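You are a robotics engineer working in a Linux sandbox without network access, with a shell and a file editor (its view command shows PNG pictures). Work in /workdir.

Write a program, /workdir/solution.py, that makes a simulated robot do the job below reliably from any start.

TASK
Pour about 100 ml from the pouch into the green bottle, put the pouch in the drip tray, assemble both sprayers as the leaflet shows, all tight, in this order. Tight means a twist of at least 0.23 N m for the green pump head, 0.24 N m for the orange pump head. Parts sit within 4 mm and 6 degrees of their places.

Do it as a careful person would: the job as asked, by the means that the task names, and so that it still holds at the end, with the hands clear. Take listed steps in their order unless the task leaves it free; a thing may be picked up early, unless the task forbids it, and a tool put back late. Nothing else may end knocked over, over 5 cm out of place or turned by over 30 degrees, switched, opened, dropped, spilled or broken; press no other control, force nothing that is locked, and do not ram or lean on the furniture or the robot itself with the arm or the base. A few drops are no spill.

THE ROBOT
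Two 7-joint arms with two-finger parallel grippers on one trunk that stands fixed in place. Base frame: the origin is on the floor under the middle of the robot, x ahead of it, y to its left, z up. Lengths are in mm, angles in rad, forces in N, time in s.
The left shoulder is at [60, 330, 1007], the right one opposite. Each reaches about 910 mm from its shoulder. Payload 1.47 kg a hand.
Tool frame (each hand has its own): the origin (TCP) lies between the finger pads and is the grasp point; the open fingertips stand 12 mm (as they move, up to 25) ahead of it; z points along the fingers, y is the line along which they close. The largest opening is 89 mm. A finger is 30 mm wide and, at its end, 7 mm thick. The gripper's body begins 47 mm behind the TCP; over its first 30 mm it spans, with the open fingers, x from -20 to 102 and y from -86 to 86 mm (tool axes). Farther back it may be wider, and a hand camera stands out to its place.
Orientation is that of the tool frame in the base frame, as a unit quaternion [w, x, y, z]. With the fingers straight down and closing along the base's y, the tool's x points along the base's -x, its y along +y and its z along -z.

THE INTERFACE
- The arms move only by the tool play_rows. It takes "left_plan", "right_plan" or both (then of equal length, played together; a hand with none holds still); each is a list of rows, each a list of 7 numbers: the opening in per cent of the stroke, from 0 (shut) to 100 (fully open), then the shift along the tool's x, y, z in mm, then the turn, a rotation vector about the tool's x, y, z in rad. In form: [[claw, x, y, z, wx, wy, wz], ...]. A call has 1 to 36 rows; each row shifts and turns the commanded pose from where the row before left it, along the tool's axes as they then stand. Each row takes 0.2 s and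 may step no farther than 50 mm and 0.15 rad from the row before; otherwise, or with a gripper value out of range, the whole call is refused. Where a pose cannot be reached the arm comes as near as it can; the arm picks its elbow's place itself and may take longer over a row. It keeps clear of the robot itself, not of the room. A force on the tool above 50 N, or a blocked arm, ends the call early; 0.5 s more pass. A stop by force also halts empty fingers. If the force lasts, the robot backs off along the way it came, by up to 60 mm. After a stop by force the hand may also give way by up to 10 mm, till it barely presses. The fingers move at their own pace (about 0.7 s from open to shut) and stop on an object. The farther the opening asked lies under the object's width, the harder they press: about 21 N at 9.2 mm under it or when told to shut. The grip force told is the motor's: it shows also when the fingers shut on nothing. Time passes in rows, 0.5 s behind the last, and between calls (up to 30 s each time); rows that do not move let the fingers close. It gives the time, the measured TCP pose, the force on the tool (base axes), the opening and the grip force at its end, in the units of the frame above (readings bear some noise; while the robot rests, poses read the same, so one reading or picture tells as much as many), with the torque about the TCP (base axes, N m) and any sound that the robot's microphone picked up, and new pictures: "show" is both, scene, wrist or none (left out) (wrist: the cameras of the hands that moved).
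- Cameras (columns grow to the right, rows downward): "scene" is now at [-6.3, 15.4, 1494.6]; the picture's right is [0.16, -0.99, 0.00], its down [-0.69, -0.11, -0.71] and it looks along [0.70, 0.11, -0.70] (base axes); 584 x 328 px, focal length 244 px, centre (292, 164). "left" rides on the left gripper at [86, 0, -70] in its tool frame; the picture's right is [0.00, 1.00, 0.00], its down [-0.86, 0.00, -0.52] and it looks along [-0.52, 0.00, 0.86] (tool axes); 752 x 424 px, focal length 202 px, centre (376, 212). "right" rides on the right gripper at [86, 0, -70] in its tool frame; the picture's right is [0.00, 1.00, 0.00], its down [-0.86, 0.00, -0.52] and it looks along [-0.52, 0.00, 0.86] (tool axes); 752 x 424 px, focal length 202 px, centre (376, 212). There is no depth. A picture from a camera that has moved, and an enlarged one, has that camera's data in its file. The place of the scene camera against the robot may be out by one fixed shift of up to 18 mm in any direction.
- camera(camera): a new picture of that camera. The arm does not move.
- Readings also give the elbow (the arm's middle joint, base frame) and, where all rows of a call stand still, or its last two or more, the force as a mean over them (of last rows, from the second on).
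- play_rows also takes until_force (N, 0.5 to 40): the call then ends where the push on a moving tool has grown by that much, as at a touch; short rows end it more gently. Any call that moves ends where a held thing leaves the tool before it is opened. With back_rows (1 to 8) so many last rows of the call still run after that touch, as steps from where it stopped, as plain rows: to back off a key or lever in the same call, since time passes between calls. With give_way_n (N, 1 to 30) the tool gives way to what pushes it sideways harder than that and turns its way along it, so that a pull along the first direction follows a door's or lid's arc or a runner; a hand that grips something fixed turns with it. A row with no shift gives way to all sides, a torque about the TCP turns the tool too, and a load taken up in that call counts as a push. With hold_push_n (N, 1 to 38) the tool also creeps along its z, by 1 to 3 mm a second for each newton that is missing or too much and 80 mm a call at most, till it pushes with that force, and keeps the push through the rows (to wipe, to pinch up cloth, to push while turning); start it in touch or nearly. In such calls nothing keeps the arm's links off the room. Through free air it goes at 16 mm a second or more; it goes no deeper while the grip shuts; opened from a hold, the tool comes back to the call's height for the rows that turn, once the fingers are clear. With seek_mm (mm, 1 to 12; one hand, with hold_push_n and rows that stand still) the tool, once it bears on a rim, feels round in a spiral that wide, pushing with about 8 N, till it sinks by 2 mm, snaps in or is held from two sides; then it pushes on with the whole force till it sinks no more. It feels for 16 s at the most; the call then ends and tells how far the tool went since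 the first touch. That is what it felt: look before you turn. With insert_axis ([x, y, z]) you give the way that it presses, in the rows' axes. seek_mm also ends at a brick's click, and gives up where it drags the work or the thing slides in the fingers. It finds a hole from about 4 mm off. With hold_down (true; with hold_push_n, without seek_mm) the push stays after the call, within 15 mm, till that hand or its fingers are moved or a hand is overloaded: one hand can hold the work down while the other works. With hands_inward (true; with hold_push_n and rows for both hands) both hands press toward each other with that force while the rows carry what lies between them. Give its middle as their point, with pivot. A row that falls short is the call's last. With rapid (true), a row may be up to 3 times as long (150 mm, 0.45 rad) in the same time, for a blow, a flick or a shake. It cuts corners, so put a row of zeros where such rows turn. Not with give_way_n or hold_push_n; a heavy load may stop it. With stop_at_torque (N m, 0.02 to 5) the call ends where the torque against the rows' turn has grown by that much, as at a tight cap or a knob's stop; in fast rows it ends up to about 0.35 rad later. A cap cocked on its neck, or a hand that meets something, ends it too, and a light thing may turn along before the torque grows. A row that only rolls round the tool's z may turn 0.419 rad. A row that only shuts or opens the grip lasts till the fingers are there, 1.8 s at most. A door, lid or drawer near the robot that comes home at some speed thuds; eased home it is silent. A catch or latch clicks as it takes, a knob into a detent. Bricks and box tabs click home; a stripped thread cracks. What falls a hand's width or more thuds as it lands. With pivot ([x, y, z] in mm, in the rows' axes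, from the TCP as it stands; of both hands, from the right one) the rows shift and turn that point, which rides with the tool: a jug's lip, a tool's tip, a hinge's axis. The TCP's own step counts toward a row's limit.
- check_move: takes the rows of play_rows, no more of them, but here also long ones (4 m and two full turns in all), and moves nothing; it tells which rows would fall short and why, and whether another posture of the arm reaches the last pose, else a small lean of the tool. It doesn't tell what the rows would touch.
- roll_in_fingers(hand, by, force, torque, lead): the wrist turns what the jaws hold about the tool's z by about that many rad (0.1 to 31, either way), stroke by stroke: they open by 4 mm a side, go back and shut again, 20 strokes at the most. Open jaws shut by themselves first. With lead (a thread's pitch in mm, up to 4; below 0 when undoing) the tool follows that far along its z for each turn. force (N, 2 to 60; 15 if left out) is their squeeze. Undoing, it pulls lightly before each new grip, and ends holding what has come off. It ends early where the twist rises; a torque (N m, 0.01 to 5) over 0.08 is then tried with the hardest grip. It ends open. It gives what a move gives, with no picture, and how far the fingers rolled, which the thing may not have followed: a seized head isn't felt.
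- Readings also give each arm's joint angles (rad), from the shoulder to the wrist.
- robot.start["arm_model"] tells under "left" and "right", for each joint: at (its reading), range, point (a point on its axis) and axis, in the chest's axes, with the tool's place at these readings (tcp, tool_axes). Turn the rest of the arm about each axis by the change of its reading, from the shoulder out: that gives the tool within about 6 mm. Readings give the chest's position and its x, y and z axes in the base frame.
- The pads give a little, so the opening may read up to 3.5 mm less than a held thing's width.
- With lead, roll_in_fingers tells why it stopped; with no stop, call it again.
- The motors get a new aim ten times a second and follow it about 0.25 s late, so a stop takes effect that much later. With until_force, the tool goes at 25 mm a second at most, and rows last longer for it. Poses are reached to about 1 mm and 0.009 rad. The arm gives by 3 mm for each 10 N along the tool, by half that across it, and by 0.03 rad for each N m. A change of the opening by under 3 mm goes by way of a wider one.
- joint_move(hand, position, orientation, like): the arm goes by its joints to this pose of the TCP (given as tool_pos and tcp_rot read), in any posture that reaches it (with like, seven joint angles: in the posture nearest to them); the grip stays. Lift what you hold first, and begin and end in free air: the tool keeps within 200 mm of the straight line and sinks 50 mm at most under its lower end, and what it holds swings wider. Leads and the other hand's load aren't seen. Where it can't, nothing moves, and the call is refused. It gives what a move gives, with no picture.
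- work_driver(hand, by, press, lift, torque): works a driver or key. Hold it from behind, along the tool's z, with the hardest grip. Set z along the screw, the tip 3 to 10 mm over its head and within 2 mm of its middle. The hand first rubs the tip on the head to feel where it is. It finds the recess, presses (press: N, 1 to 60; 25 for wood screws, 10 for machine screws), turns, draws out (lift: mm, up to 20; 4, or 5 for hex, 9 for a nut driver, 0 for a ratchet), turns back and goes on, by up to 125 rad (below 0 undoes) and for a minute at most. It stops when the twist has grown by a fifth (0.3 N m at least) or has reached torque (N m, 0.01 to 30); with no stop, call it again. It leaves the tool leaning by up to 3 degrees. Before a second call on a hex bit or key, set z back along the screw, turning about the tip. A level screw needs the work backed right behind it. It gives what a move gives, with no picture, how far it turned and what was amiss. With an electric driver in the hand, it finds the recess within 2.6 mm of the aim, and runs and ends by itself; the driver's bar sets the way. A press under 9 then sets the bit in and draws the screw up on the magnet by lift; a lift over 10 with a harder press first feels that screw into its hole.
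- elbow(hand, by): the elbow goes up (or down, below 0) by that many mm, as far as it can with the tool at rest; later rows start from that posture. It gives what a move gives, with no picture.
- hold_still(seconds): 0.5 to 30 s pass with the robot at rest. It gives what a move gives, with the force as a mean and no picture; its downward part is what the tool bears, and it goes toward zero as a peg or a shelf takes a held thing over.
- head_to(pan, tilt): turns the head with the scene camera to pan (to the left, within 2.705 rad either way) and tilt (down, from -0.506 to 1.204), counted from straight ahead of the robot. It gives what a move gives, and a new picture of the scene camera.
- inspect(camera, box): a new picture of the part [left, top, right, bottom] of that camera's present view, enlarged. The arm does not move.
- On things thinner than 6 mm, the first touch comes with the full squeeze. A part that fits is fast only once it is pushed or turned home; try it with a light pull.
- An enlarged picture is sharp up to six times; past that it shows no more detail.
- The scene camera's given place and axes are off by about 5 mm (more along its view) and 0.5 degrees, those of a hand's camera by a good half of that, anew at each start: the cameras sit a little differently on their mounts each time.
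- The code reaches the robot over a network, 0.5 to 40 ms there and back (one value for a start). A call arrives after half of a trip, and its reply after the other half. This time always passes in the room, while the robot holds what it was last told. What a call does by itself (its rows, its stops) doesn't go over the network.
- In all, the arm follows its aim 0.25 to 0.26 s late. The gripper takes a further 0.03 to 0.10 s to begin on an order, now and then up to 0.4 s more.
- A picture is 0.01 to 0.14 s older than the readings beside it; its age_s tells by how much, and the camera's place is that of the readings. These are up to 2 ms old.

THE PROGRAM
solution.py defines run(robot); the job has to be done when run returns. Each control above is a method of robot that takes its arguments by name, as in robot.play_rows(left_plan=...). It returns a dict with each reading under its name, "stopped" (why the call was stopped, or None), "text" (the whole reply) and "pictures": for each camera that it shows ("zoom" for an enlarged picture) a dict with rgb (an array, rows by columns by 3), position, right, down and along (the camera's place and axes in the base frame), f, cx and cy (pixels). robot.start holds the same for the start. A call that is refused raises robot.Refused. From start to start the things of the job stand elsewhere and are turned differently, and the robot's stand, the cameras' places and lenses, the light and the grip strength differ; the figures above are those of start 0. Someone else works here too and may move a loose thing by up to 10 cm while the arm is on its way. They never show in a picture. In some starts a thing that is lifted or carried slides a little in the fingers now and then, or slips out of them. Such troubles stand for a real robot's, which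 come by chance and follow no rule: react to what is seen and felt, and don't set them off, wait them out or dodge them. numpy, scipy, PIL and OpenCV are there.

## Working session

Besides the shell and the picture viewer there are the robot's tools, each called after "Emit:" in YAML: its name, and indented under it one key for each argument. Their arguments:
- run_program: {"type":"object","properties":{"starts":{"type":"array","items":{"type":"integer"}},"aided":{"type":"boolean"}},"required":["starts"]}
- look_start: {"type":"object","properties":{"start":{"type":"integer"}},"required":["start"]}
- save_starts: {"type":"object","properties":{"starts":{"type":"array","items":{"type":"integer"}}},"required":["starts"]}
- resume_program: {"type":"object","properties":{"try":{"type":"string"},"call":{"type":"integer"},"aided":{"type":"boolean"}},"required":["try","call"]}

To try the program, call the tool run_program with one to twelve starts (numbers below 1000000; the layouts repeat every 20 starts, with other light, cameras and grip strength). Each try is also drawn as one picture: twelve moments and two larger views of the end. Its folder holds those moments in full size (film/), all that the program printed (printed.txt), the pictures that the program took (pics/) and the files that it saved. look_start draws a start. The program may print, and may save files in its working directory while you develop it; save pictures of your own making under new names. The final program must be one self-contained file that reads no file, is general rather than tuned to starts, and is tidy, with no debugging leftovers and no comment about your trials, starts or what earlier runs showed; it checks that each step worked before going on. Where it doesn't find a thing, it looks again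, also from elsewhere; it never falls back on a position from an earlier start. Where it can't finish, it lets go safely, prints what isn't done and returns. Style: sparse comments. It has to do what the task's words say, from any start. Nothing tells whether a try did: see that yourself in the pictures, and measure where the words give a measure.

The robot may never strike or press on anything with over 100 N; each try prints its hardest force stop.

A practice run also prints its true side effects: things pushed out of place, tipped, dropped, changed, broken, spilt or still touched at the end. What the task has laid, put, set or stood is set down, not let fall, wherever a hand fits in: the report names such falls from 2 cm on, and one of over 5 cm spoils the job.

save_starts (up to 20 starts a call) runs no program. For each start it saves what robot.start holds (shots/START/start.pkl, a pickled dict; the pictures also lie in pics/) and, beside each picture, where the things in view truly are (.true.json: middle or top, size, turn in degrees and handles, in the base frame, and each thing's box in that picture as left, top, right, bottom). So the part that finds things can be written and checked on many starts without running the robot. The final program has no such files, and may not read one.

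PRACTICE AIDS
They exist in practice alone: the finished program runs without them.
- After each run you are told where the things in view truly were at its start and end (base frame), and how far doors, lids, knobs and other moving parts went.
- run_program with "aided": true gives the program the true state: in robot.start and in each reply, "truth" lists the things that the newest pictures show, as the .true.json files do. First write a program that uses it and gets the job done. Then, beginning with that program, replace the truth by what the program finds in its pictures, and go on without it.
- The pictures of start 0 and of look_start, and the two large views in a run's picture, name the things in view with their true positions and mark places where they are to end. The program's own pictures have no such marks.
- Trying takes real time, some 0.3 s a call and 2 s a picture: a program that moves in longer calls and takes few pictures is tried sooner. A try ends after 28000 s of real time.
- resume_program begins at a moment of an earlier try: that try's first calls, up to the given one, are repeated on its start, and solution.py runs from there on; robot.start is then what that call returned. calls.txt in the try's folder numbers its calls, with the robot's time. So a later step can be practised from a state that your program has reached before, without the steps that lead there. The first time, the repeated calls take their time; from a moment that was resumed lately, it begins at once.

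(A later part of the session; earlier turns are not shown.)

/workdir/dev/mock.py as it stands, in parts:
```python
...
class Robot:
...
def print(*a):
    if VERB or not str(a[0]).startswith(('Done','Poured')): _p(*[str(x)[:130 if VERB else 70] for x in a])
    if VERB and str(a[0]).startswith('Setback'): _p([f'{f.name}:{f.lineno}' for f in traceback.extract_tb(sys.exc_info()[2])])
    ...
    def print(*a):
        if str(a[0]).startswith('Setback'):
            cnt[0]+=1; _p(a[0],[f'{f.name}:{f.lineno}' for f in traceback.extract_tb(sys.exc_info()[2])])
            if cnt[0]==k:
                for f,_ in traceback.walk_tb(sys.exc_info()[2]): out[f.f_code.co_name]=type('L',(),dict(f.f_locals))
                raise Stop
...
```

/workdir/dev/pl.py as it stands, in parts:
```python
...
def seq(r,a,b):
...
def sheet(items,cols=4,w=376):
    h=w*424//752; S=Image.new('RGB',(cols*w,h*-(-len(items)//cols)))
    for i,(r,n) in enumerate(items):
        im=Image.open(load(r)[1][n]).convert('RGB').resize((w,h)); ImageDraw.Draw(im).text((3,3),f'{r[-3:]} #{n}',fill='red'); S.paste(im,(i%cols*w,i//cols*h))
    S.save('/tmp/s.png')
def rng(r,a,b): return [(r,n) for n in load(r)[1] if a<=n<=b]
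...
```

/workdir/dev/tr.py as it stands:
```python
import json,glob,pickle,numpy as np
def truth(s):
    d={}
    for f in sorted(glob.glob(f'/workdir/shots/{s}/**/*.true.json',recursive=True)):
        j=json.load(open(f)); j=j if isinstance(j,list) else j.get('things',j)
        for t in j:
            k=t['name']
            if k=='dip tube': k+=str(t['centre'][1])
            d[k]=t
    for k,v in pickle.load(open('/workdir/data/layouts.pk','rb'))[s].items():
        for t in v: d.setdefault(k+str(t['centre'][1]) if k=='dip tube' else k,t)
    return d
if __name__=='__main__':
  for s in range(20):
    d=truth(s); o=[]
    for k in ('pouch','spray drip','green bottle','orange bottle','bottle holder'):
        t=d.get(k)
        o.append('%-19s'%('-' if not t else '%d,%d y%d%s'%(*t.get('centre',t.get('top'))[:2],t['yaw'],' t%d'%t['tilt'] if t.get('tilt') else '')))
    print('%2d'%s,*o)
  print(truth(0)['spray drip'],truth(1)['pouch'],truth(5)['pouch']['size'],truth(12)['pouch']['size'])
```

Emit:
run_program:
  starts: [140,141,143,147,148,149,150,151,153,154,156,157]

```text
start 140: the program ran to its end; ended at 1364 s after 891 calls; force stops 0; side effects: spray green trigger is still touched; picture: runs/063_start140/film.png
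truly, at the start (base frame, mm): pouch middle [588.0, 520.0, 869.0], turned 25.0 degrees; green bottle middle [690.0, 210.0, 824.0], turned -90.0 degrees; spray drip top [800.0, 300.0, 753.0], turned -90.0 degrees; bottle holder middle [735.0, 27.0, 768.0], turned -106.0 degrees; dip tube middle [710.0, -244.0, 848.0], turned -90.0 degrees; orange bottle middle [706.0, -376.0, 824.0], turned -141.0 degrees; dip tube middle [710.0, -296.0, 848.0], turned -90.0 degrees; green pump head middle [641.0, 292.0, 775.0], turned -62.0 degrees; green trigger lever middle [531.0, 266.0, 756.0], turned 94.0 degrees; green nozzle middle [697.0, 347.0, 757.0], turned -148.0 degrees; green sprayer hood middle [626.0, 217.0, 761.0], turned -68.0 degrees; orange pump head middle [606.0, -59.0, 775.0], turned -122.0 degrees; orange trigger lever middle [621.0, -267.0, 756.0], turned -94.0 degrees; orange nozzle middle [583.0, -153.0, 757.0], turned -100.0 degrees; orange sprayer hood middle [579.0, -385.0, 761.0], turned -35.0 degrees
truly, at the end (base frame, mm): pouch middle [799.0, 302.0, 878.0], turned -68.0 degrees; green bottle middle [577.0, 117.0, 832.0], turned 178.0 degrees; spray drip top [800.0, 300.0, 753.0], turned -90.0 degrees; bottle holder middle [577.0, 42.0, 768.0], turned -90.0 degrees; dip tube middle [576.0, -33.0, 844.0], turned -65.0 degrees; orange bottle middle [576.0, -34.0, 832.0], turned -141.0 degrees; dip tube middle [577.0, 116.0, 844.0], turned -91.0 degrees; green pump head middle [577.0, 118.0, 918.0], turned 99.0 degrees; green trigger lever middle [559.0, 310.0, 759.0], turned 180.0 degrees; green nozzle middle [697.0, 347.0, 757.0], turned -148.0 degrees; green sprayer hood middle [622.0, 216.0, 761.0], turned -72.0 degrees; orange pump head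 middle [576.0, -33.0, 918.0], turned 25.0 degrees; orange trigger lever middle [621.0, -267.0, 756.0], turned -95.0 degrees; orange nozzle middle [583.0, -153.0, 757.0], turned -100.0 degrees; orange sprayer hood middle [579.0, -385.0, 761.0], turned -35.0 degrees; drip tray middle [800.0, 300.0, 755.0], turned -90.0 degrees
Poured 100 ml by the level and 106 ml by the weight.
Done: pour into the green bottle.
Done: put the pouch in the drip tray.
Setback: the green hood slipped out of the fingers.
Done: set out the holder.
Done: fit the green sprayer's bottle.
Done: fit the orange sprayer's bottle.
Done: fit the green sprayer's tube.
Done: fit the orange sprayer's tube.
Done: fit the green sprayer's head.
Done: fit the orange sprayer's head.
Setback: the green trigger does not come to rest where it should.
Setback: the green trigger does not come to rest where it should.
Setback: the green trigger does not come to rest where it should.
Setback: the green trigger does not come to rest where it should.
Setback: the green trigger does not come to rest where it should.
Setback: the green trigger does not come to rest where it should.
Not done: fit the green trigger, fit the green nozzle, fit the green hood, fit the orange trigger, fit the orange nozzle, fit the orange hood, leave the tube stand in its place, line up the sprayers.

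start 141: the program ran to its end; ended at 2148 s after 1376 calls; force stops 0; side effects: spilled 41 ml or g; something was spilt; picture: runs/063_start141/film.png
truly, at the start (base frame, mm): pouch middle [698.0, 378.0, 874.0], turned 85.0 degrees; green bottle middle [775.0, 120.0, 824.0], turned -78.0 degrees; spray drip top [800.0, 300.0, 753.0], turned -90.0 degrees; bottle holder middle [653.0, 31.0, 768.0], turned -89.0 degrees; dip tube middle [710.0, -244.0, 848.0], turned -90.0 degrees; orange bottle middle [607.0, -307.0, 824.0], turned 68.0 degrees; dip tube middle [710.0, -296.0, 848.0], turned -90.0 degrees; green pump head middle [571.0, 539.0, 757.0], turned -166.0 degrees; green trigger lever middle [507.0, 71.0, 747.0], turned -95.0 degrees; green nozzle middle [694.0, 270.0, 757.0], turned 97.0 degrees; green sprayer hood middle [581.0, 254.0, 761.0], turned -105.0 degrees; orange pump head middle [641.0, -392.0, 775.0], turned 97.0 degrees; orange trigger lever middle [498.0, 221.0, 747.0], turned 93.0 degrees; orange nozzle middle [577.0, -57.0, 757.0], turned -18.0 degrees; orange sprayer hood middle [499.0, -306.0, 752.0], turned -87.0 degrees
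truly, at the end (base frame, mm): pouch middle [809.0, 299.0, 878.0], turned 57.0 degrees; green bottle middle [622.0, 76.0, 832.0], turned -12.0 degrees; spray drip top [800.0, 300.0, 753.0], turned -90.0 degrees; bottle holder middle [622.0, 2.0, 768.0], turned -90.0 degrees; dip tube middle [621.0, 76.0, 844.0], turned 10.0 degrees; orange bottle middle [623.0, -73.0, 832.0], turned 70.0 degrees; dip tube middle [623.0, -73.0, 844.0], turned -54.0 degrees; green pump head middle [622.0, 75.0, 918.0], turned -90.0 degrees; green trigger lever middle [622.0, 45.0, 914.0], turned 2.0 degrees; green nozzle middle [621.0, 33.0, 935.0], turned 25.0 degrees; green sprayer hood middle [621.0, 84.0, 937.0], turned -90.0 degrees; orange pump head middle [623.0, -74.0, 918.0], turned -90.0 degrees; orange trigger lever middle [623.0, -104.0, 914.0], turned -178.0 degrees; orange nozzle middle [623.0, -115.0, 936.0], turned -178.0 degrees; orange sprayer hood middle [623.0, -65.0, 937.0], turned -90.0 degrees
Setback: the right arm has no room or reach.
Poured 77 ml by the level and 126 ml by the weight.
Done: pour into the green bottle.
Done: put the pouch in the drip tray.
Done: set out the holder.
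Done: fit the green sprayer's bottle.
Done: fit the orange sprayer's bottle.
Done: fit the green sprayer's tube.
Done: fit the orange sprayer's tube.
Done: fit the green sprayer's head.
Done: fit the orange sprayer's head.
Done: fit the green trigger.
Done: fit the green nozzle.
Done: fit the green hood.
Done: fit the orange trigger.
Done: fit the orange nozzle.
Done: fit the orange hood.
Done: leave the tube stand in its place.
Done: line up the sprayers.

start 143: the program ran to its end; ended at 1961 s after 1292 calls; force stops 0; side effects: none; picture: runs/063_start143/film.png
truly, at the start (base frame, mm): pouch middle [700.0, 364.0, 874.0], turned -82.0 degrees; green bottle middle [575.0, 358.0, 824.0], turned 174.0 degrees; spray drip top [815.0, 302.0, 753.0], turned -91.0 degrees; bottle holder middle [702.0, 33.0, 768.0], turned -91.0 degrees; dip tube middle [718.0, -241.0, 848.0], turned -91.0 degrees; orange bottle middle [669.0, -166.0, 824.0], turned 125.0 degrees; dip tube middle [717.0, -293.0, 848.0], turned -91.0 degrees; green pump head middle [567.0, 208.0, 775.0], turned 45.0 degrees; green trigger lever middle [813.0, 120.0, 756.0], turned 156.0 degrees; green nozzle middle [638.0, 352.0, 757.0], turned 25.0 degrees; green sprayer hood middle [514.0, 108.0, 758.0], turned 25.0 degrees; orange pump head middle [563.0, 30.0, 775.0], turned -73.0 degrees; orange trigger lever middle [796.0, 33.0, 756.0], turned 43.0 degrees; orange nozzle middle [574.0, -25.0, 757.0], turned -105.0 degrees; orange sprayer hood middle [537.0, -379.0, 761.0], turned 62.0 degrees
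truly, at the end (base frame, mm): pouch middle [815.0, 299.0, 878.0], turned -67.0 degrees; green bottle middle [625.0, 49.0, 832.0], turned -96.0 degrees; spray drip top [815.0, 302.0, 753.0], turned -91.0 degrees; bottle holder middle [606.0, -23.0, 768.0], turned -105.0 degrees; dip tube middle [624.0, 48.0, 844.0], turned 17.0 degrees; orange bottle middle [586.0, -95.0, 832.0], turned -161.0 degrees; dip tube middle [586.0, -95.0, 844.0], turned 16.0 degrees; green pump head middle [625.0, 48.0, 918.0], turned -105.0 degrees; green trigger lever middle [617.0, 19.0, 914.0], turned -15.0 degrees; green nozzle middle [614.0, 8.0, 936.0], turned -18.0 degrees; green sprayer hood middle [627.0, 56.0, 937.0], turned -105.0 degrees; orange pump head middle [586.0, -96.0, 918.0], turned -105.0 degrees; orange trigger lever middle [578.0, -125.0, 914.0], turned -13.0 degrees; orange nozzle middle [575.0, -136.0, 936.0], turned 165.0 degrees; orange sprayer hood middle [588.0, -88.0, 937.0], turned -105.0 degrees
Poured 98 ml by the level and 105 ml by the weight.
Done: pour into the green bottle.
Done: put the pouch in the drip tray.
Done: set out the holder.
Done: fit the green sprayer's bottle.
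Done: fit the orange sprayer's bottle.
Done: fit the green sprayer's tube.
Done: fit the orange sprayer's tube.
Done: fit the green sprayer's head.
Done: fit the orange sprayer's head.
Done: fit the green trigger.
Done: fit the green nozzle.
Done: fit the green hood.
Done: fit the orange trigger.
Done: fit the orange nozzle.
Done: fit the orange hood.
Done: leave the tube stand in its place.
Done: line up the sprayers.

start 147: the program ran to its end; ended at 2064 s after 1334 calls; force stops 0; side effects: none; picture: runs/063_start147/film.png
truly, at the start (base frame, mm): pouch middle [628.0, 612.0, 869.0], turned -14.0 degrees; green bottle middle [689.0, 222.0, 824.0], turned -96.0 degrees; spray drip top [800.0, 400.0, 753.0], turned -90.0 degrees; bottle holder middle [735.0, 113.0, 768.0], turned -9.0 degrees; dip tube middle [710.0, -144.0, 848.0], turned -90.0 degrees; orange bottle middle [750.0, -278.0, 824.0], turned 41.0 degrees; dip tube middle [710.0, -196.0, 848.0], turned -90.0 degrees; green pump head middle [527.0, 301.0, 775.0], turned -5.0 degrees; green trigger lever middle [500.0, -47.0, 747.0], turned -88.0 degrees; green nozzle middle [718.0, 297.0, 757.0], turned -179.0 degrees; green sprayer hood middle [614.0, 452.0, 761.0], turned -82.0 degrees; orange pump head middle [636.0, -143.0, 775.0], turned 163.0 degrees; orange trigger lever middle [497.0, 146.0, 747.0], turned 91.0 degrees; orange nozzle middle [546.0, -99.0, 757.0], turned 135.0 degrees; orange sprayer hood middle [805.0, -81.0, 761.0], turned 132.0 degrees
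truly, at the end (base frame, mm): pouch middle [798.0, 400.0, 878.0], turned -63.0 degrees; green bottle middle [608.0, 134.0, 832.0], turned 26.0 degrees; spray drip top [800.0, 400.0, 753.0], turned -90.0 degrees; bottle holder middle [607.0, 58.0, 768.0], turned -90.0 degrees; dip tube middle [608.0, 134.0, 844.0], turned 53.0 degrees; orange bottle middle [607.0, -16.0, 832.0], turned 71.0 degrees; dip tube middle [607.0, -16.0, 844.0], turned -61.0 degrees; green pump head middle [608.0, 133.0, 918.0], turned -90.0 degrees; green trigger lever middle [608.0, 103.0, 914.0], turned 178.0 degrees; green nozzle middle [608.0, 91.0, 935.0], turned -47.0 degrees; green sprayer hood middle [608.0, 142.0, 937.0], turned -90.0 degrees; orange pump head middle [607.0, -17.0, 918.0], turned -89.0 degrees; orange trigger lever middle [607.0, -47.0, 914.0], turned 8.0 degrees; orange nozzle middle [607.0, -59.0, 935.0], turned 10.0 degrees; orange sprayer hood middle [607.0, -8.0, 937.0], turned -90.0 degrees
Poured 100 ml by the level and 102 ml by the weight.
Done: pour into the green bottle.
Done: put the pouch in the drip tray.
Done: set out the holder.
Done: fit the green sprayer's bottle.
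Done: fit the orange sprayer's bottle.
Done: fit the green sprayer's tube.
Done: fit the orange sprayer's tube.
Done: fit the green sprayer's head.
Setback: the orange head has been moved.
Done: fit the orange sprayer's head.
Done: fit the green trigger.
Done: fit the green nozzle.
Done: fit the green hood.
Done: fit the orange trigger.
Done: fit the orange nozzle.
Done: fit the orange hood.
Done: leave the tube stand in its place.
Done: line up the sprayers.

start 148: the program ran to its end; ended at 2045 s after 1342 calls; force stops 0; side effects: spray orange trigger is still touched; picture: runs/063_start148/film.png
truly, at the start (base frame, mm): pouch middle [675.0, 318.0, 874.0], turned -79.0 degrees; green bottle middle [730.0, -3.0, 824.0], turned 82.0 degrees; spray drip top [800.0, 200.0, 753.0], turned -90.0 degrees; bottle holder middle [685.0, -158.0, 768.0], turned -1.0 degrees; dip tube middle [710.0, -344.0, 848.0], turned -90.0 degrees; orange bottle middle [794.0, -283.0, 824.0], turned 70.0 degrees; dip tube middle [710.0, -396.0, 848.0], turned -90.0 degrees; green pump head middle [697.0, 192.0, 775.0], turned 95.0 degrees; green trigger lever middle [529.0, 268.0, 756.0], turned 175.0 degrees; green nozzle middle [640.0, 128.0, 757.0], turned 169.0 degrees; green sprayer hood middle [524.0, 356.0, 761.0], turned -134.0 degrees; orange pump head middle [594.0, -319.0, 775.0], turned 158.0 degrees; orange trigger lever middle [492.0, -169.0, 747.0], turned 92.0 degrees; orange nozzle middle [509.0, -233.0, 748.0], turned 77.0 degrees; orange sprayer hood middle [578.0, -248.0, 761.0], turned -22.0 degrees
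truly, at the end (base frame, mm): pouch middle [800.0, 200.0, 878.0], turned -70.0 degrees; green bottle middle [594.0, 32.0, 832.0], turned -138.0 degrees; spray drip top [800.0, 200.0, 753.0], turned -90.0 degrees; bottle holder middle [599.0, -43.0, 768.0], turned -87.0 degrees; dip tube middle [602.0, -117.0, 844.0], turned 138.0 degrees; orange bottle middle [602.0, -117.0, 832.0], turned -18.0 degrees; dip tube middle [594.0, 32.0, 844.0], turned 133.0 degrees; green pump head middle [593.0, 33.0, 918.0], turned 136.0 degrees; green trigger lever middle [572.0, 54.0, 914.0], turned 45.0 degrees; green nozzle middle [563.0, 62.0, 936.0], turned -133.0 degrees; green sprayer hood middle [599.0, 27.0, 937.0], turned 136.0 degrees; orange pump head middle [601.0, -117.0, 918.0], turned -173.0 degrees; orange trigger lever middle [502.0, -129.0, 913.0], turned -173.0 degrees; orange nozzle middle [509.0, -233.0, 748.0], turned 77.0 degrees; orange sprayer hood middle [578.0, -248.0, 761.0], turned -22.0 degrees; sprayer board middle [690.0, -70.0, 744.0], turned -90.0 degrees
Poured 98 ml by the level and 109 ml by the weight.
Done: pour into the green bottle.
Done: put the pouch in the drip tray.
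Done: set out the holder.
Done: fit the green sprayer's bottle.
Done: fit the orange sprayer's bottle.
Done: fit the green sprayer's tube.
Done: fit the orange sprayer's tube.
Done: fit the green sprayer's head.
Done: fit the orange sprayer's head.
Done: fit the green trigger.
Done: fit the green nozzle.
Done: fit the green hood.
Setback: the orange trigger is not to be seen in the fingers.
Setback: the orange trigger has not snapped in.
Setback: the orange trigger has not snapped in.
Setback: the orange trigger has not snapped in.
Setback: the orange trigger has not snapped in.
Setback: the orange trigger has not snapped in.
Not done: fit the orange trigger, fit the orange nozzle, fit the orange hood, leave the tube stand in its place, line up the sprayers.

start 149: the program ran to its end; ended at 2928 s after 1880 calls; force stops 0; side effects: none; picture: runs/063_start149/film.png
truly, at the start (base frame, mm): pouch middle [661.0, 316.0, 874.0], turned -93.0 degrees; green bottle middle [694.0, 208.0, 824.0], turned -90.0 degrees; spray drip top [800.0, 260.0, 753.0], turned 76.0 degrees; bottle holder middle [814.0, -60.0, 768.0], turned 94.0 degrees; dip tube middle [715.0, -246.0, 848.0], turned -90.0 degrees; orange bottle middle [656.0, -367.0, 824.0], turned -25.0 degrees; dip tube middle [715.0, -298.0, 848.0], turned -90.0 degrees; green pump head middle [537.0, 253.0, 775.0], turned 44.0 degrees; green trigger lever middle [615.0, -188.0, 756.0], turned -133.0 degrees; green nozzle middle [666.0, 26.0, 757.0], turned 2.0 degrees; green sprayer hood middle [683.0, 135.0, 761.0], turned -100.0 degrees; orange pump head middle [695.0, -39.0, 775.0], turned 109.0 degrees; orange trigger lever middle [592.0, 17.0, 756.0], turned -88.0 degrees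; orange nozzle middle [510.0, -139.0, 748.0], turned -168.0 degrees; orange sprayer hood middle [535.0, -226.0, 761.0], turned -16.0 degrees
truly, at the end (base frame, mm): pouch middle [800.0, 256.0, 878.0], turned -125.0 degrees; green bottle middle [576.0, -58.0, 832.0], turned -170.0 degrees; spray drip top [800.0, 260.0, 753.0], turned 76.0 degrees; bottle holder middle [575.0, 18.0, 768.0], turned 91.0 degrees; dip tube middle [573.0, 93.0, 844.0], turned 156.0 degrees; orange bottle middle [573.0, 92.0, 832.0], turned -175.0 degrees; dip tube middle [575.0, -59.0, 844.0], turned -123.0 degrees; green pump head middle [576.0, -57.0, 918.0], turned 91.0 degrees; green trigger lever middle [575.0, -27.0, 914.0], turned 1.0 degrees; green nozzle middle [575.0, -15.0, 936.0], turned -176.0 degrees; green sprayer hood middle [576.0, -66.0, 937.0], turned 91.0 degrees; orange pump head middle [573.0, 93.0, 918.0], turned 91.0 degrees; orange trigger lever middle [573.0, 123.0, 914.0], turned -178.0 degrees; orange nozzle middle [573.0, 136.0, 936.0], turned 179.0 degrees; orange sprayer hood middle [573.0, 85.0, 937.0], turned 90.0 degrees
Poured 92 ml by the level and 95 ml by the weight.
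Done: pour into the green bottle.
Setback: the left arm has no room or reach.
Setback: the left arm has no room or reach.
Done: put the pouch in the drip tray.
Done: set out the holder.
Done: fit the green sprayer's bottle.
Done: fit the orange sprayer's bottle.
Setback: the green tube slipped out of the fingers.
Done: fit the green sprayer's tube.
Done: fit the orange sprayer's tube.
Done: fit the green sprayer's head.
Done: fit the orange sprayer's head.
Done: fit the green trigger.
Done: fit the green nozzle.
Done: fit the green hood.
Done: fit the orange trigger.
Setback: the orange nozzle has not snapped in.
Setback: the orange nozzle has not snapped in.
Done: fit the orange nozzle.
Done: fit the orange hood.
Done: leave the tube stand in its place.
Done: line up the sprayers.

start 150: the program ran to its end; ended at 831 s after 495 calls; force stops 0; side effects: none; picture: runs/063_start150/film.png
truly, at the start (base frame, mm): pouch middle [568.0, 97.0, 874.0], turned -174.0 degrees; green bottle middle [788.0, 14.0, 824.0], turned -4.0 degrees; spray drip top [800.0, 250.0, 753.0], turned -90.0 degrees; bottle holder middle [690.0, -20.0, 768.0], turned -90.0 degrees; dip tube middle [710.0, -294.0, 848.0], turned -90.0 degrees; orange bottle middle [653.0, -550.0, 766.0], turned -180.0 degrees; dip tube middle [710.0, -346.0, 848.0], turned -90.0 degrees; green pump head middle [605.0, -36.0, 775.0], turned -61.0 degrees; green trigger lever middle [520.0, -181.0, 756.0], turned -106.0 degrees; green sprayer hood middle [651.0, 412.0, 761.0], turned -129.0 degrees; orange pump head middle [619.0, -375.0, 775.0], turned 161.0 degrees; orange trigger lever middle [524.0, 24.0, 756.0], turned 28.0 degrees; orange nozzle middle [620.0, -272.0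, 757.0], turned 48.0 degrees; orange sprayer hood middle [774.0, -363.0, 761.0], turned 86.0 degrees
truly, at the end (base frame, mm): pouch middle [568.0, 97.0, 874.0], turned -174.0 degrees; green bottle middle [788.0, 14.0, 824.0], turned -4.0 degrees; spray drip top [800.0, 250.0, 753.0], turned -90.0 degrees; bottle holder middle [690.0, -20.0, 768.0], turned -90.0 degrees; dip tube middle [710.0, -294.0, 848.0], turned -90.0 degrees; orange bottle middle [653.0, -550.0, 766.0], turned -180.0 degrees; dip tube middle [710.0, -346.0, 848.0], turned -90.0 degrees; green pump head middle [605.0, -36.0, 775.0], turned -61.0 degrees; green trigger lever middle [520.0, -181.0, 756.0], turned -106.0 degrees; green nozzle middle [782.0, 77.0, 757.0], turned 53.0 degrees; green sprayer hood middle [651.0, 412.0, 761.0], turned -129.0 degrees; orange pump head middle [619.0, -375.0, 775.0], turned 161.0 degrees; orange trigger lever middle [524.0, 24.0, 756.0], turned 28.0 degrees; orange nozzle middle [620.0, -272.0, 757.0], turned 48.0 degrees; orange sprayer hood middle [774.0, -363.0, 761.0], turned 86.0 degrees
Setback: could not find the orange trigger.
Setback: could not find the orange trigger.
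Not done: pour into the green bottle, put the pouch in the drip tray, set out the holder, fit the green sprayer's bottle, fit the orange sprayer's bottle, fit the green sprayer's tube, fit the orange sprayer's tube, fit the green sprayer's head, fit the orange sprayer's head, fit the green trigger, fit the green nozzle, fit the green hood, fit the orange trigger, fit the orange nozzle, fit the orange hood, leave the tube stand in its place, line up the sprayers.

start 151: the program ran to its end; ended at 2388 s after 1534 calls; force stops 0; side effects: none; picture: runs/063_start151/film.png
truly, at the start (base frame, mm): pouch middle [625.0, 321.0, 874.0], turned 176.0 degrees; green bottle middle [570.0, 152.0, 824.0], turned 50.0 degrees; spray drip top [800.0, 200.0, 753.0], turned -90.0 degrees; bottle holder middle [731.0, -52.0, 768.0], turned -90.0 degrees; dip tube middle [710.0, -344.0, 848.0], turned -90.0 degrees; orange bottle middle [590.0, -438.0, 824.0], turned 146.0 degrees; dip tube middle [710.0, -396.0, 848.0], turned -90.0 degrees; green pump head middle [543.0, 73.0, 775.0], turned -11.0 degrees; green trigger lever middle [616.0, -21.0, 756.0], turned -103.0 degrees; green sprayer hood middle [690.0, 405.0, 752.0], turned 3.0 degrees; orange pump head middle [545.0, -239.0, 775.0], turned 63.0 degrees; orange trigger lever middle [630.0, -118.0, 756.0], turned 29.0 degrees; orange sprayer hood middle [509.0, -318.0, 758.0], turned -142.0 degrees
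truly, at the end (base frame, mm): pouch middle [797.0, 200.0, 878.0], turned -72.0 degrees; green bottle middle [579.0, 131.0, 832.0], turned 122.0 degrees; spray drip top [800.0, 200.0, 753.0], turned -90.0 degrees; bottle holder middle [578.0, 57.0, 768.0], turned -90.0 degrees; dip tube middle [578.0, -18.0, 844.0], turned 28.0 degrees; orange bottle middle [578.0, -18.0, 832.0], turned -94.0 degrees; dip tube middle [579.0, 131.0, 844.0], turned 73.0 degrees; green pump head middle [579.0, 131.0, 918.0], turned -90.0 degrees; green trigger lever middle [578.0, 101.0, 914.0], turned 179.0 degrees; green nozzle middle [578.0, 88.0, 936.0], turned 174.0 degrees; green sprayer hood middle [579.0, 139.0, 937.0], turned -90.0 degrees; orange pump head middle [578.0, -19.0, 918.0], turned -90.0 degrees; orange trigger lever middle [578.0, -49.0, 914.0], turned 2.0 degrees; orange nozzle middle [578.0, -61.0, 936.0], turned -5.0 degrees; orange sprayer hood middle [578.0, -10.0, 937.0], turned -90.0 degrees
Poured 100 ml by the level and 102 ml by the weight.
Done: pour into the green bottle.
Done: put the pouch in the drip tray.
Setback: the fingers missed the green trigger.
Done: set out the holder.
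Done: fit the green sprayer's bottle.
Done: fit the orange sprayer's bottle.
Done: fit the green sprayer's tube.
Done: fit the orange sprayer's tube.
Done: fit the green sprayer's head.
Done: fit the orange sprayer's head.
Done: fit the green trigger.
Done: fit the green nozzle.
Done: fit the green hood.
Done: fit the orange trigger.
Done: fit the orange nozzle.
Done: fit the orange hood.
Done: leave the tube stand in its place.
Done: line up the sprayers.

start 153: the program ran to its end; ended at 2441 s after 1585 calls; force stops 0; side effects: none; picture: runs/063_start153/film.png
truly, at the start (base frame, mm): pouch middle [568.0, 281.0, 874.0], turned 160.0 degrees; green bottle middle [551.0, -113.0, 824.0], turned -17.0 degrees; spray drip top [769.0, 197.0, 753.0], turned 43.0 degrees; bottle holder middle [767.0, -84.0, 768.0], turned 71.0 degrees; dip tube middle [710.0, -344.0, 848.0], turned -90.0 degrees; orange bottle middle [549.0, -493.0, 824.0], turned 67.0 degrees; dip tube middle [710.0, -396.0, 848.0], turned -90.0 degrees; green pump head middle [648.0, 5.0, 775.0], turned 12.0 degrees; green trigger lever middle [527.0, 100.0, 756.0], turned 53.0 degrees; green sprayer hood middle [514.0, 7.0, 760.0], turned -23.0 degrees; orange pump head middle [602.0, -296.0, 775.0], turned 162.0 degrees; orange trigger lever middle [775.0, -263.0, 756.0], turned 178.0 degrees; orange nozzle middle [569.0, -50.0, 757.0], turned -112.0 degrees; orange sprayer hood middle [760.0, -484.0, 761.0], turned -30.0 degrees
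truly, at the end (base frame, mm): pouch middle [768.0, 193.0, 878.0], turned 40.0 degrees; green bottle middle [587.0, -114.0, 832.0], turned -158.0 degrees; spray drip top [769.0, 197.0, 753.0], turned 43.0 degrees; bottle holder middle [607.0, -40.0, 768.0], turned 76.0 degrees; dip tube middle [625.0, 32.0, 844.0], turned 44.0 degrees; orange bottle middle [626.0, 31.0, 832.0], turned -154.0 degrees; dip tube middle [587.0, -113.0, 844.0], turned 156.0 degrees; green pump head middle [587.0, -113.0, 918.0], turned 76.0 degrees; green trigger lever middle [594.0, -84.0, 914.0], turned -16.0 degrees; green nozzle middle [597.0, -71.0, 935.0], turned -17.0 degrees; green sprayer hood middle [585.0, -121.0, 937.0], turned 76.0 degrees; orange pump head middle [626.0, 32.0, 918.0], turned 76.0 degrees; orange trigger lever middle [633.0, 61.0, 914.0], turned 171.0 degrees; orange nozzle middle [636.0, 73.0, 936.0], turned -11.0 degrees; orange sprayer hood middle [624.0, 24.0, 937.0], turned 76.0 degrees
Poured 100 ml by the level and 100 ml by the weight.
Done: pour into the green bottle.
Done: put the pouch in the drip tray.
Done: set out the holder.
Done: fit the green sprayer's bottle.
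Done: fit the orange sprayer's bottle.
Done: fit the green sprayer's tube.
Done: fit the orange sprayer's tube.
Done: fit the green sprayer's head.
Done: fit the orange sprayer's head.
Done: fit the green trigger.
Done: fit the green nozzle.
Done: fit the green hood.
Done: fit the orange trigger.
Done: fit the orange nozzle.
Done: fit the orange hood.
Done: leave the tube stand in its place.
Done: line up the sprayers.

start 154: the program ran to its end; ended at 2321 s after 1534 calls; force stops 0; side effects: none; picture: runs/063_start154/film.png
truly, at the start (base frame, mm): pouch middle [685.0, 340.0, 874.0], turned 90.0 degrees; green bottle middle [636.0, 141.0, 824.0], turned 5.0 degrees; spray drip top [800.0, 300.0, 753.0], turned -90.0 degrees; bottle holder middle [799.0, 31.0, 768.0], turned -91.0 degrees; dip tube middle [710.0, -244.0, 848.0], turned -90.0 degrees; orange bottle middle [644.0, -389.0, 824.0], turned 14.0 degrees; dip tube middle [710.0, -296.0, 848.0], turned -90.0 degrees; green pump head middle [528.0, 284.0, 775.0], turned 156.0 degrees; green trigger lever middle [595.0, 43.0, 756.0], turned -150.0 degrees; green nozzle middle [624.0, 403.0, 757.0], turned -65.0 degrees; green sprayer hood middle [550.0, 203.0, 761.0], turned -28.0 degrees; orange pump head middle [619.0, -314.0, 775.0], turned 163.0 degrees; orange trigger lever middle [513.0, 72.0, 753.0], turned 122.0 degrees; orange nozzle middle [547.0, -302.0, 757.0], turned 15.0 degrees; orange sprayer hood middle [621.0, -232.0, 761.0], turned 127.0 degrees
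truly, at the end (base frame, mm): pouch middle [801.0, 286.0, 878.0], turned 54.0 degrees; green bottle middle [627.0, 35.0, 832.0], turned -59.0 degrees; spray drip top [800.0, 300.0, 753.0], turned -90.0 degrees; bottle holder middle [606.0, -38.0, 768.0], turned -105.0 degrees; dip tube middle [585.0, -111.0, 844.0], turned -160.0 degrees; orange bottle middle [585.0, -112.0, 832.0], turned -88.0 degrees; dip tube middle [627.0, 34.0, 844.0], turned -111.0 degrees; green pump head middle [627.0, 34.0, 918.0], turned -105.0 degrees; green trigger lever middle [619.0, 5.0, 914.0], turned -15.0 degrees; green nozzle middle [616.0, -7.0, 936.0], turned 171.0 degrees; green sprayer hood middle [629.0, 42.0, 937.0], turned -105.0 degrees; orange pump head middle [585.0, -112.0, 918.0], turned -106.0 degrees; orange trigger lever middle [577.0, -141.0, 914.0], turned -15.0 degrees; orange nozzle middle [574.0, -153.0, 936.0], turned 162.0 degrees; orange sprayer hood middle [587.0, -104.0, 937.0], turned -106.0 degrees
Setback: the pouch slipped out of the fingers.
Poured 100 ml by the level and 116 ml by the weight.
Done: pour into the green bottle.
Done: put the pouch in the drip tray.
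Done: set out the holder.
Done: fit the green sprayer's bottle.
Done: fit the orange sprayer's bottle.
Done: fit the green sprayer's tube.
Done: fit the orange sprayer's tube.
Done: fit the green sprayer's head.
Done: fit the orange sprayer's head.
Done: fit the green trigger.
Done: fit the green nozzle.
Done: fit the green hood.
Done: fit the orange trigger.
Done: fit the orange nozzle.
Done: fit the orange hood.
Done: leave the tube stand in its place.
Done: line up the sprayers.

start 156: the program ran to its end; ended at 2112 s after 1354 calls; force stops 0; side effects: none; picture: runs/063_start156/film.png
truly, at the start (base frame, mm): pouch middle [685.0, 340.0, 874.0], turned 90.0 degrees; green bottle middle [576.0, 310.0, 824.0], turned -94.0 degrees; spray drip top [800.0, 300.0, 753.0], turned -90.0 degrees; bottle holder middle [690.0, 30.0, 768.0], turned -90.0 degrees; dip tube middle [710.0, -244.0, 848.0], turned -90.0 degrees; orange bottle middle [788.0, 39.0, 824.0], turned 8.0 degrees; dip tube middle [710.0, -296.0, 848.0], turned -90.0 degrees; green pump head middle [556.0, 166.0, 775.0], turned 93.0 degrees; green trigger lever middle [513.0, 96.0, 753.0], turned 122.0 degrees; green sprayer hood middle [612.0, 425.0, 761.0], turned -159.0 degrees; orange pump head middle [637.0, -363.0, 775.0], turned 50.0 degrees; orange trigger lever middle [618.0, 145.0, 756.0], turned -91.0 degrees; orange nozzle middle [590.0, 37.0, 757.0], turned -177.0 degrees; orange sprayer hood middle [551.0, -385.0, 761.0], turned 145.0 degrees
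truly, at the end (base frame, mm): pouch middle [799.0, 295.0, 878.0], turned -67.0 degrees; green bottle middle [624.0, 29.0, 832.0], turned -6.0 degrees; spray drip top [800.0, 300.0, 753.0], turned -90.0 degrees; bottle holder middle [606.0, -43.0, 768.0], turned -105.0 degrees; dip tube middle [624.0, 29.0, 844.0], turned 19.0 degrees; orange bottle middle [587.0, -114.0, 832.0], turned -151.0 degrees; dip tube middle [586.0, -115.0, 844.0], turned 146.0 degrees; green pump head middle [624.0, 28.0, 918.0], turned -105.0 degrees; green trigger lever middle [616.0, -1.0, 913.0], turned 56.0 degrees; green nozzle middle [613.0, -12.0, 936.0], turned -15.0 degrees; green sprayer hood middle [626.0, 36.0, 937.0], turned -105.0 degrees; orange pump head middle [587.0, -115.0, 918.0], turned -105.0 degrees; orange trigger lever middle [579.0, -144.0, 914.0], turned -14.0 degrees; orange nozzle middle [576.0, -155.0, 936.0], turned 164.0 degrees; orange sprayer hood middle [589.0, -107.0, 937.0], turned -105.0 degrees
Poured 98 ml by the level and 93 ml by the weight.
Done: pour into the green bottle.
Done: put the pouch in the drip tray.
Done: set out the holder.
Done: fit the green sprayer's bottle.
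Done: fit the orange sprayer's bottle.
Done: fit the green sprayer's tube.
Done: fit the orange sprayer's tube.
Done: fit the green sprayer's head.
Done: fit the orange sprayer's head.
Done: fit the green trigger.
Done: fit the green nozzle.
Done: fit the green hood.
Done: fit the orange trigger.
Done: fit the orange nozzle.
Done: fit the orange hood.
Done: leave the tube stand in its place.
Done: line up the sprayers.

start 157: the program ran to its end; ended at 2286 s after 1498 calls; force stops 0; side effects: none; picture: runs/063_start157/film.png
truly, at the start (base frame, mm): pouch middle [685.0, 240.0, 874.0], turned 90.0 degrees; green bottle middle [576.0, 22.0, 824.0], turned -20.0 degrees; spray drip top [800.0, 200.0, 753.0], turned -90.0 degrees; bottle holder middle [746.0, -123.0, 768.0], turned 31.0 degrees; dip tube middle [710.0, -344.0, 848.0], turned -90.0 degrees; orange bottle middle [739.0, -282.0, 824.0], turned 88.0 degrees; dip tube middle [710.0, -396.0, 848.0], turned -90.0 degrees; green pump head middle [550.0, 91.0, 775.0], turned 89.0 degrees; green trigger lever middle [591.0, 313.0, 756.0], turned 4.0 degrees; green nozzle middle [490.0, -34.0, 749.0], turned -111.0 degrees; green sprayer hood middle [537.0, 364.0, 761.0], turned 37.0 degrees; orange pump head middle [634.0, -321.0, 775.0], turned -161.0 degrees; orange trigger lever middle [536.0, -90.0, 756.0], turned 167.0 degrees; orange nozzle middle [542.0, -377.0, 757.0], turned 9.0 degrees; orange sprayer hood middle [535.0, -234.0, 761.0], turned -126.0 degrees
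truly, at the end (base frame, mm): pouch middle [800.0, 197.0, 878.0], turned -75.0 degrees; green bottle middle [627.0, -31.0, 832.0], turned 72.0 degrees; spray drip top [800.0, 200.0, 753.0], turned -90.0 degrees; bottle holder middle [606.0, 42.0, 768.0], turned 105.0 degrees; dip tube middle [589.0, 114.0, 844.0], turned -113.0 degrees; orange bottle middle [589.0, 114.0, 832.0], turned 37.0 degrees; dip tube middle [626.0, -31.0, 844.0], turned 36.0 degrees; green pump head middle [626.0, -30.0, 918.0], turned 105.0 degrees; green trigger lever middle [619.0, -1.0, 914.0], turned -165.0 degrees; green nozzle middle [616.0, 10.0, 936.0], turned -165.0 degrees; green sprayer hood middle [628.0, -38.0, 937.0], turned 105.0 degrees; orange pump head middle [589.0, 115.0, 918.0], turned 105.0 degrees; orange trigger lever middle [581.0, 144.0, 914.0], turned -158.0 degrees; orange nozzle middle [578.0, 155.0, 935.0], turned -14.0 degrees; orange sprayer hood middle [591.0, 107.0, 937.0], turned 105.0 degrees
Poured 100 ml by the level and 97 ml by the weight.
Done: pour into the green bottle.
Done: put the pouch in the drip tray.
Done: set out the holder.
Done: fit the green sprayer's bottle.
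Done: fit the orange sprayer's bottle.
Done: fit the green sprayer's tube.
Done: fit the orange sprayer's tube.
Done: fit the green sprayer's head.
Setback: the orange head does not go in.
Done: fit the orange sprayer's head.
Done: fit the green trigger.
Done: fit the green nozzle.
Done: fit the green hood.
Done: fit the orange trigger.
Done: fit the orange nozzle.
Done: fit the orange hood.
Done: leave the tube stand in its place.
Done: line up the sprayers.
```

```bash
cd /workdir/dev; pkill -f mock.py; for d in ../runs/063_*; do echo -n "$(basename $d | cut -c10-) $(ls -tr --time-style=+%H:%M -l $d/pics | sed -n '2p;$p' | awk '{print $6}' | tr '\n' ' ') $(date -r $d/film.png +%H:%M); "; done; echo; python3 - <<'E'
from pl import *
seq('063_start140',795,891); print()
sheet(rng('063_start140',780,891)[-5:]+rng('063_start148',1090,1342)[-35:],5,300)
seq('063_start148',1130,1260)
E
```

```text
140 00:00 00:00  00:00; 141 00:00 00:00  00:00; 143 00:00 00:00  00:00; 147 00:00 00:00  00:00; 148 00:00 00:00  00:00; 149 00:00 00:00  00:00; 150 00:00 00:00  00:00; 151 00:00 00:00  00:00; 153 00:00 00:00  00:00; 154 00:00 00:00  00:00; 156 00:00 00:00  00:00; 157 00:00 00:00  00:00; 
h1.0 R0.7 R0.9 R1.4 R1.1 R1.1 J2.2 J2.7 J2.3 J2.7 h1.0 P#806(+55,t1210)[550, 196, 1143]
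 J4.7 h1.0 P#809(+55,t1216)[442, 60, 1108]
 J5.9 h1.1 P#812(+55,t1222)[436, 280, 1024]
 J2.4 h1.0 P#815(+55,t1226)[609, 342, 975]
 R1.4 J2.1 J1.8 R0.8 R2.4 R1.1 R2.2 R0.9 R1.1 J4.1 h1.0 P#827(+55,t1245)[451, 67, 1108]
 J4.9 h1.0 P#830(+55,t1251)[592, 203, 1143]
 J2.6 h1.0 P#833(+55,t1254)[445, 286, 1025]
 J2.7 h1.0 P#836(+55,t1258)[512, 341, 975]
 J3.3 J3.3 h1.0 P#840(+56,t1266)[376, 77, 950]
 J3.9 J2.2 J2.2 h1.0 P#845(+56,t1275)[338, 498, 823]
 R2.4 J2.2 J2.6 h1.0 P#850(+56,t1283)[538, 169, 893]
 h1.0 P#852(+56,t1284)[538, 169, 893]
 R0.7 R3.1 R0.9 R1.1 J2.7 J2.2 R1.4 R3.6 R1.2 R2.2 R3.5 R1.3 J1.7 R0.7 R3.5 J1.9 J2.1 R1.5 R3.5 R1.1 J2.4 R0.7 R3.6 R1.1 J1.7 R0.8 R3.4 J2.0 J2.2 R1.5 R3.6 R1.1 J2.5 R0.7 R3.6 R1.1 J2.5 R1.5 R3.5

h1.0 P#1131(+65,t1740)[532, -44, 1142]
 J4.5 J2.4 h1.0 P#1135(+65,t1748)[474, -412, 990]
 J1.9 h1.0 P#1138(+65,t1751)[565, -197, 1142]
 J1.8 J1.4 h1.0 P#1142(+65,t1755)[407, -292, 974]
 R1.4 J3.8 J1.7 R0.7 R2.3 R0.9 R1.1 R3.2 R0.7 R0.7 R0.8 R0.7 R0.7 R0.7 R0.7 R0.8 R0.7 h1.0 R1.9 h6.5 R1.3 R1.0 R1.2 J2.4 h1.1 P#1168(+65,t1793)[408, -143, 1033]
 J3.2 h1.0 P#1171(+65,t1798)[532, -43, 1142]
 J2.7 J4.4 h1.0 P#1175(+65,t1806)[584, -297, 1068]
 J1.8 h1.1 P#1178(+66,t1808)[494, -336, 973]
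 J4.0 J2.8 h1.0 P#1182(+66,t1816)[447, -119, 1217]
 R1.0 J2.5 R0.7 R2.5 R1.1 R1.2 R3.2 R0.7 R0.7 R0.7 R0.8 R0.7 R0.7 R0.7 R0.7 R0.8 h1.0 R2.1 h6.5 R1.3 R0.9 R1.4 J2.4 h1.0 P#1207(+66,t1852)[412, -142, 1035]
 J3.7 h1.0 P#1210(+66,t1856)[568, -196, 1143]
 J1.3 h1.0 P#1213(+66,t1859)[590, -324, 1024]
 J3.6 J3.3 h1.0 P#1217(+66,t1866)[533, -44, 1142]
 R0.9 J3.0 R0.7 R2.6 R1.1 R1.1 R3.3 R0.7 R0.7 R0.7 R0.7 R0.7 R0.8 R0.7 R0.7 R0.7 R0.7 h1.0 R2.1 h6.6 R1.3 R0.9 R1.3 J2.4 J1.5 J0.8 h1.0 P#1245(+67,t1905)[415, -142, 1036]
 J2.9 h1.0 P#1248(+67,t1909)[571, -195, 1142]
 J1.7 h1.1 P#1251(+67,t1912)[499, -336, 974]
 J2.8 J2.1 J2.4 h1.0 P#1256(+67,t1920)[515, -151, 1142]
 J2.1 J2.4 h1.0 P#1260(+67,t1926)[618, -296, 1068]
```

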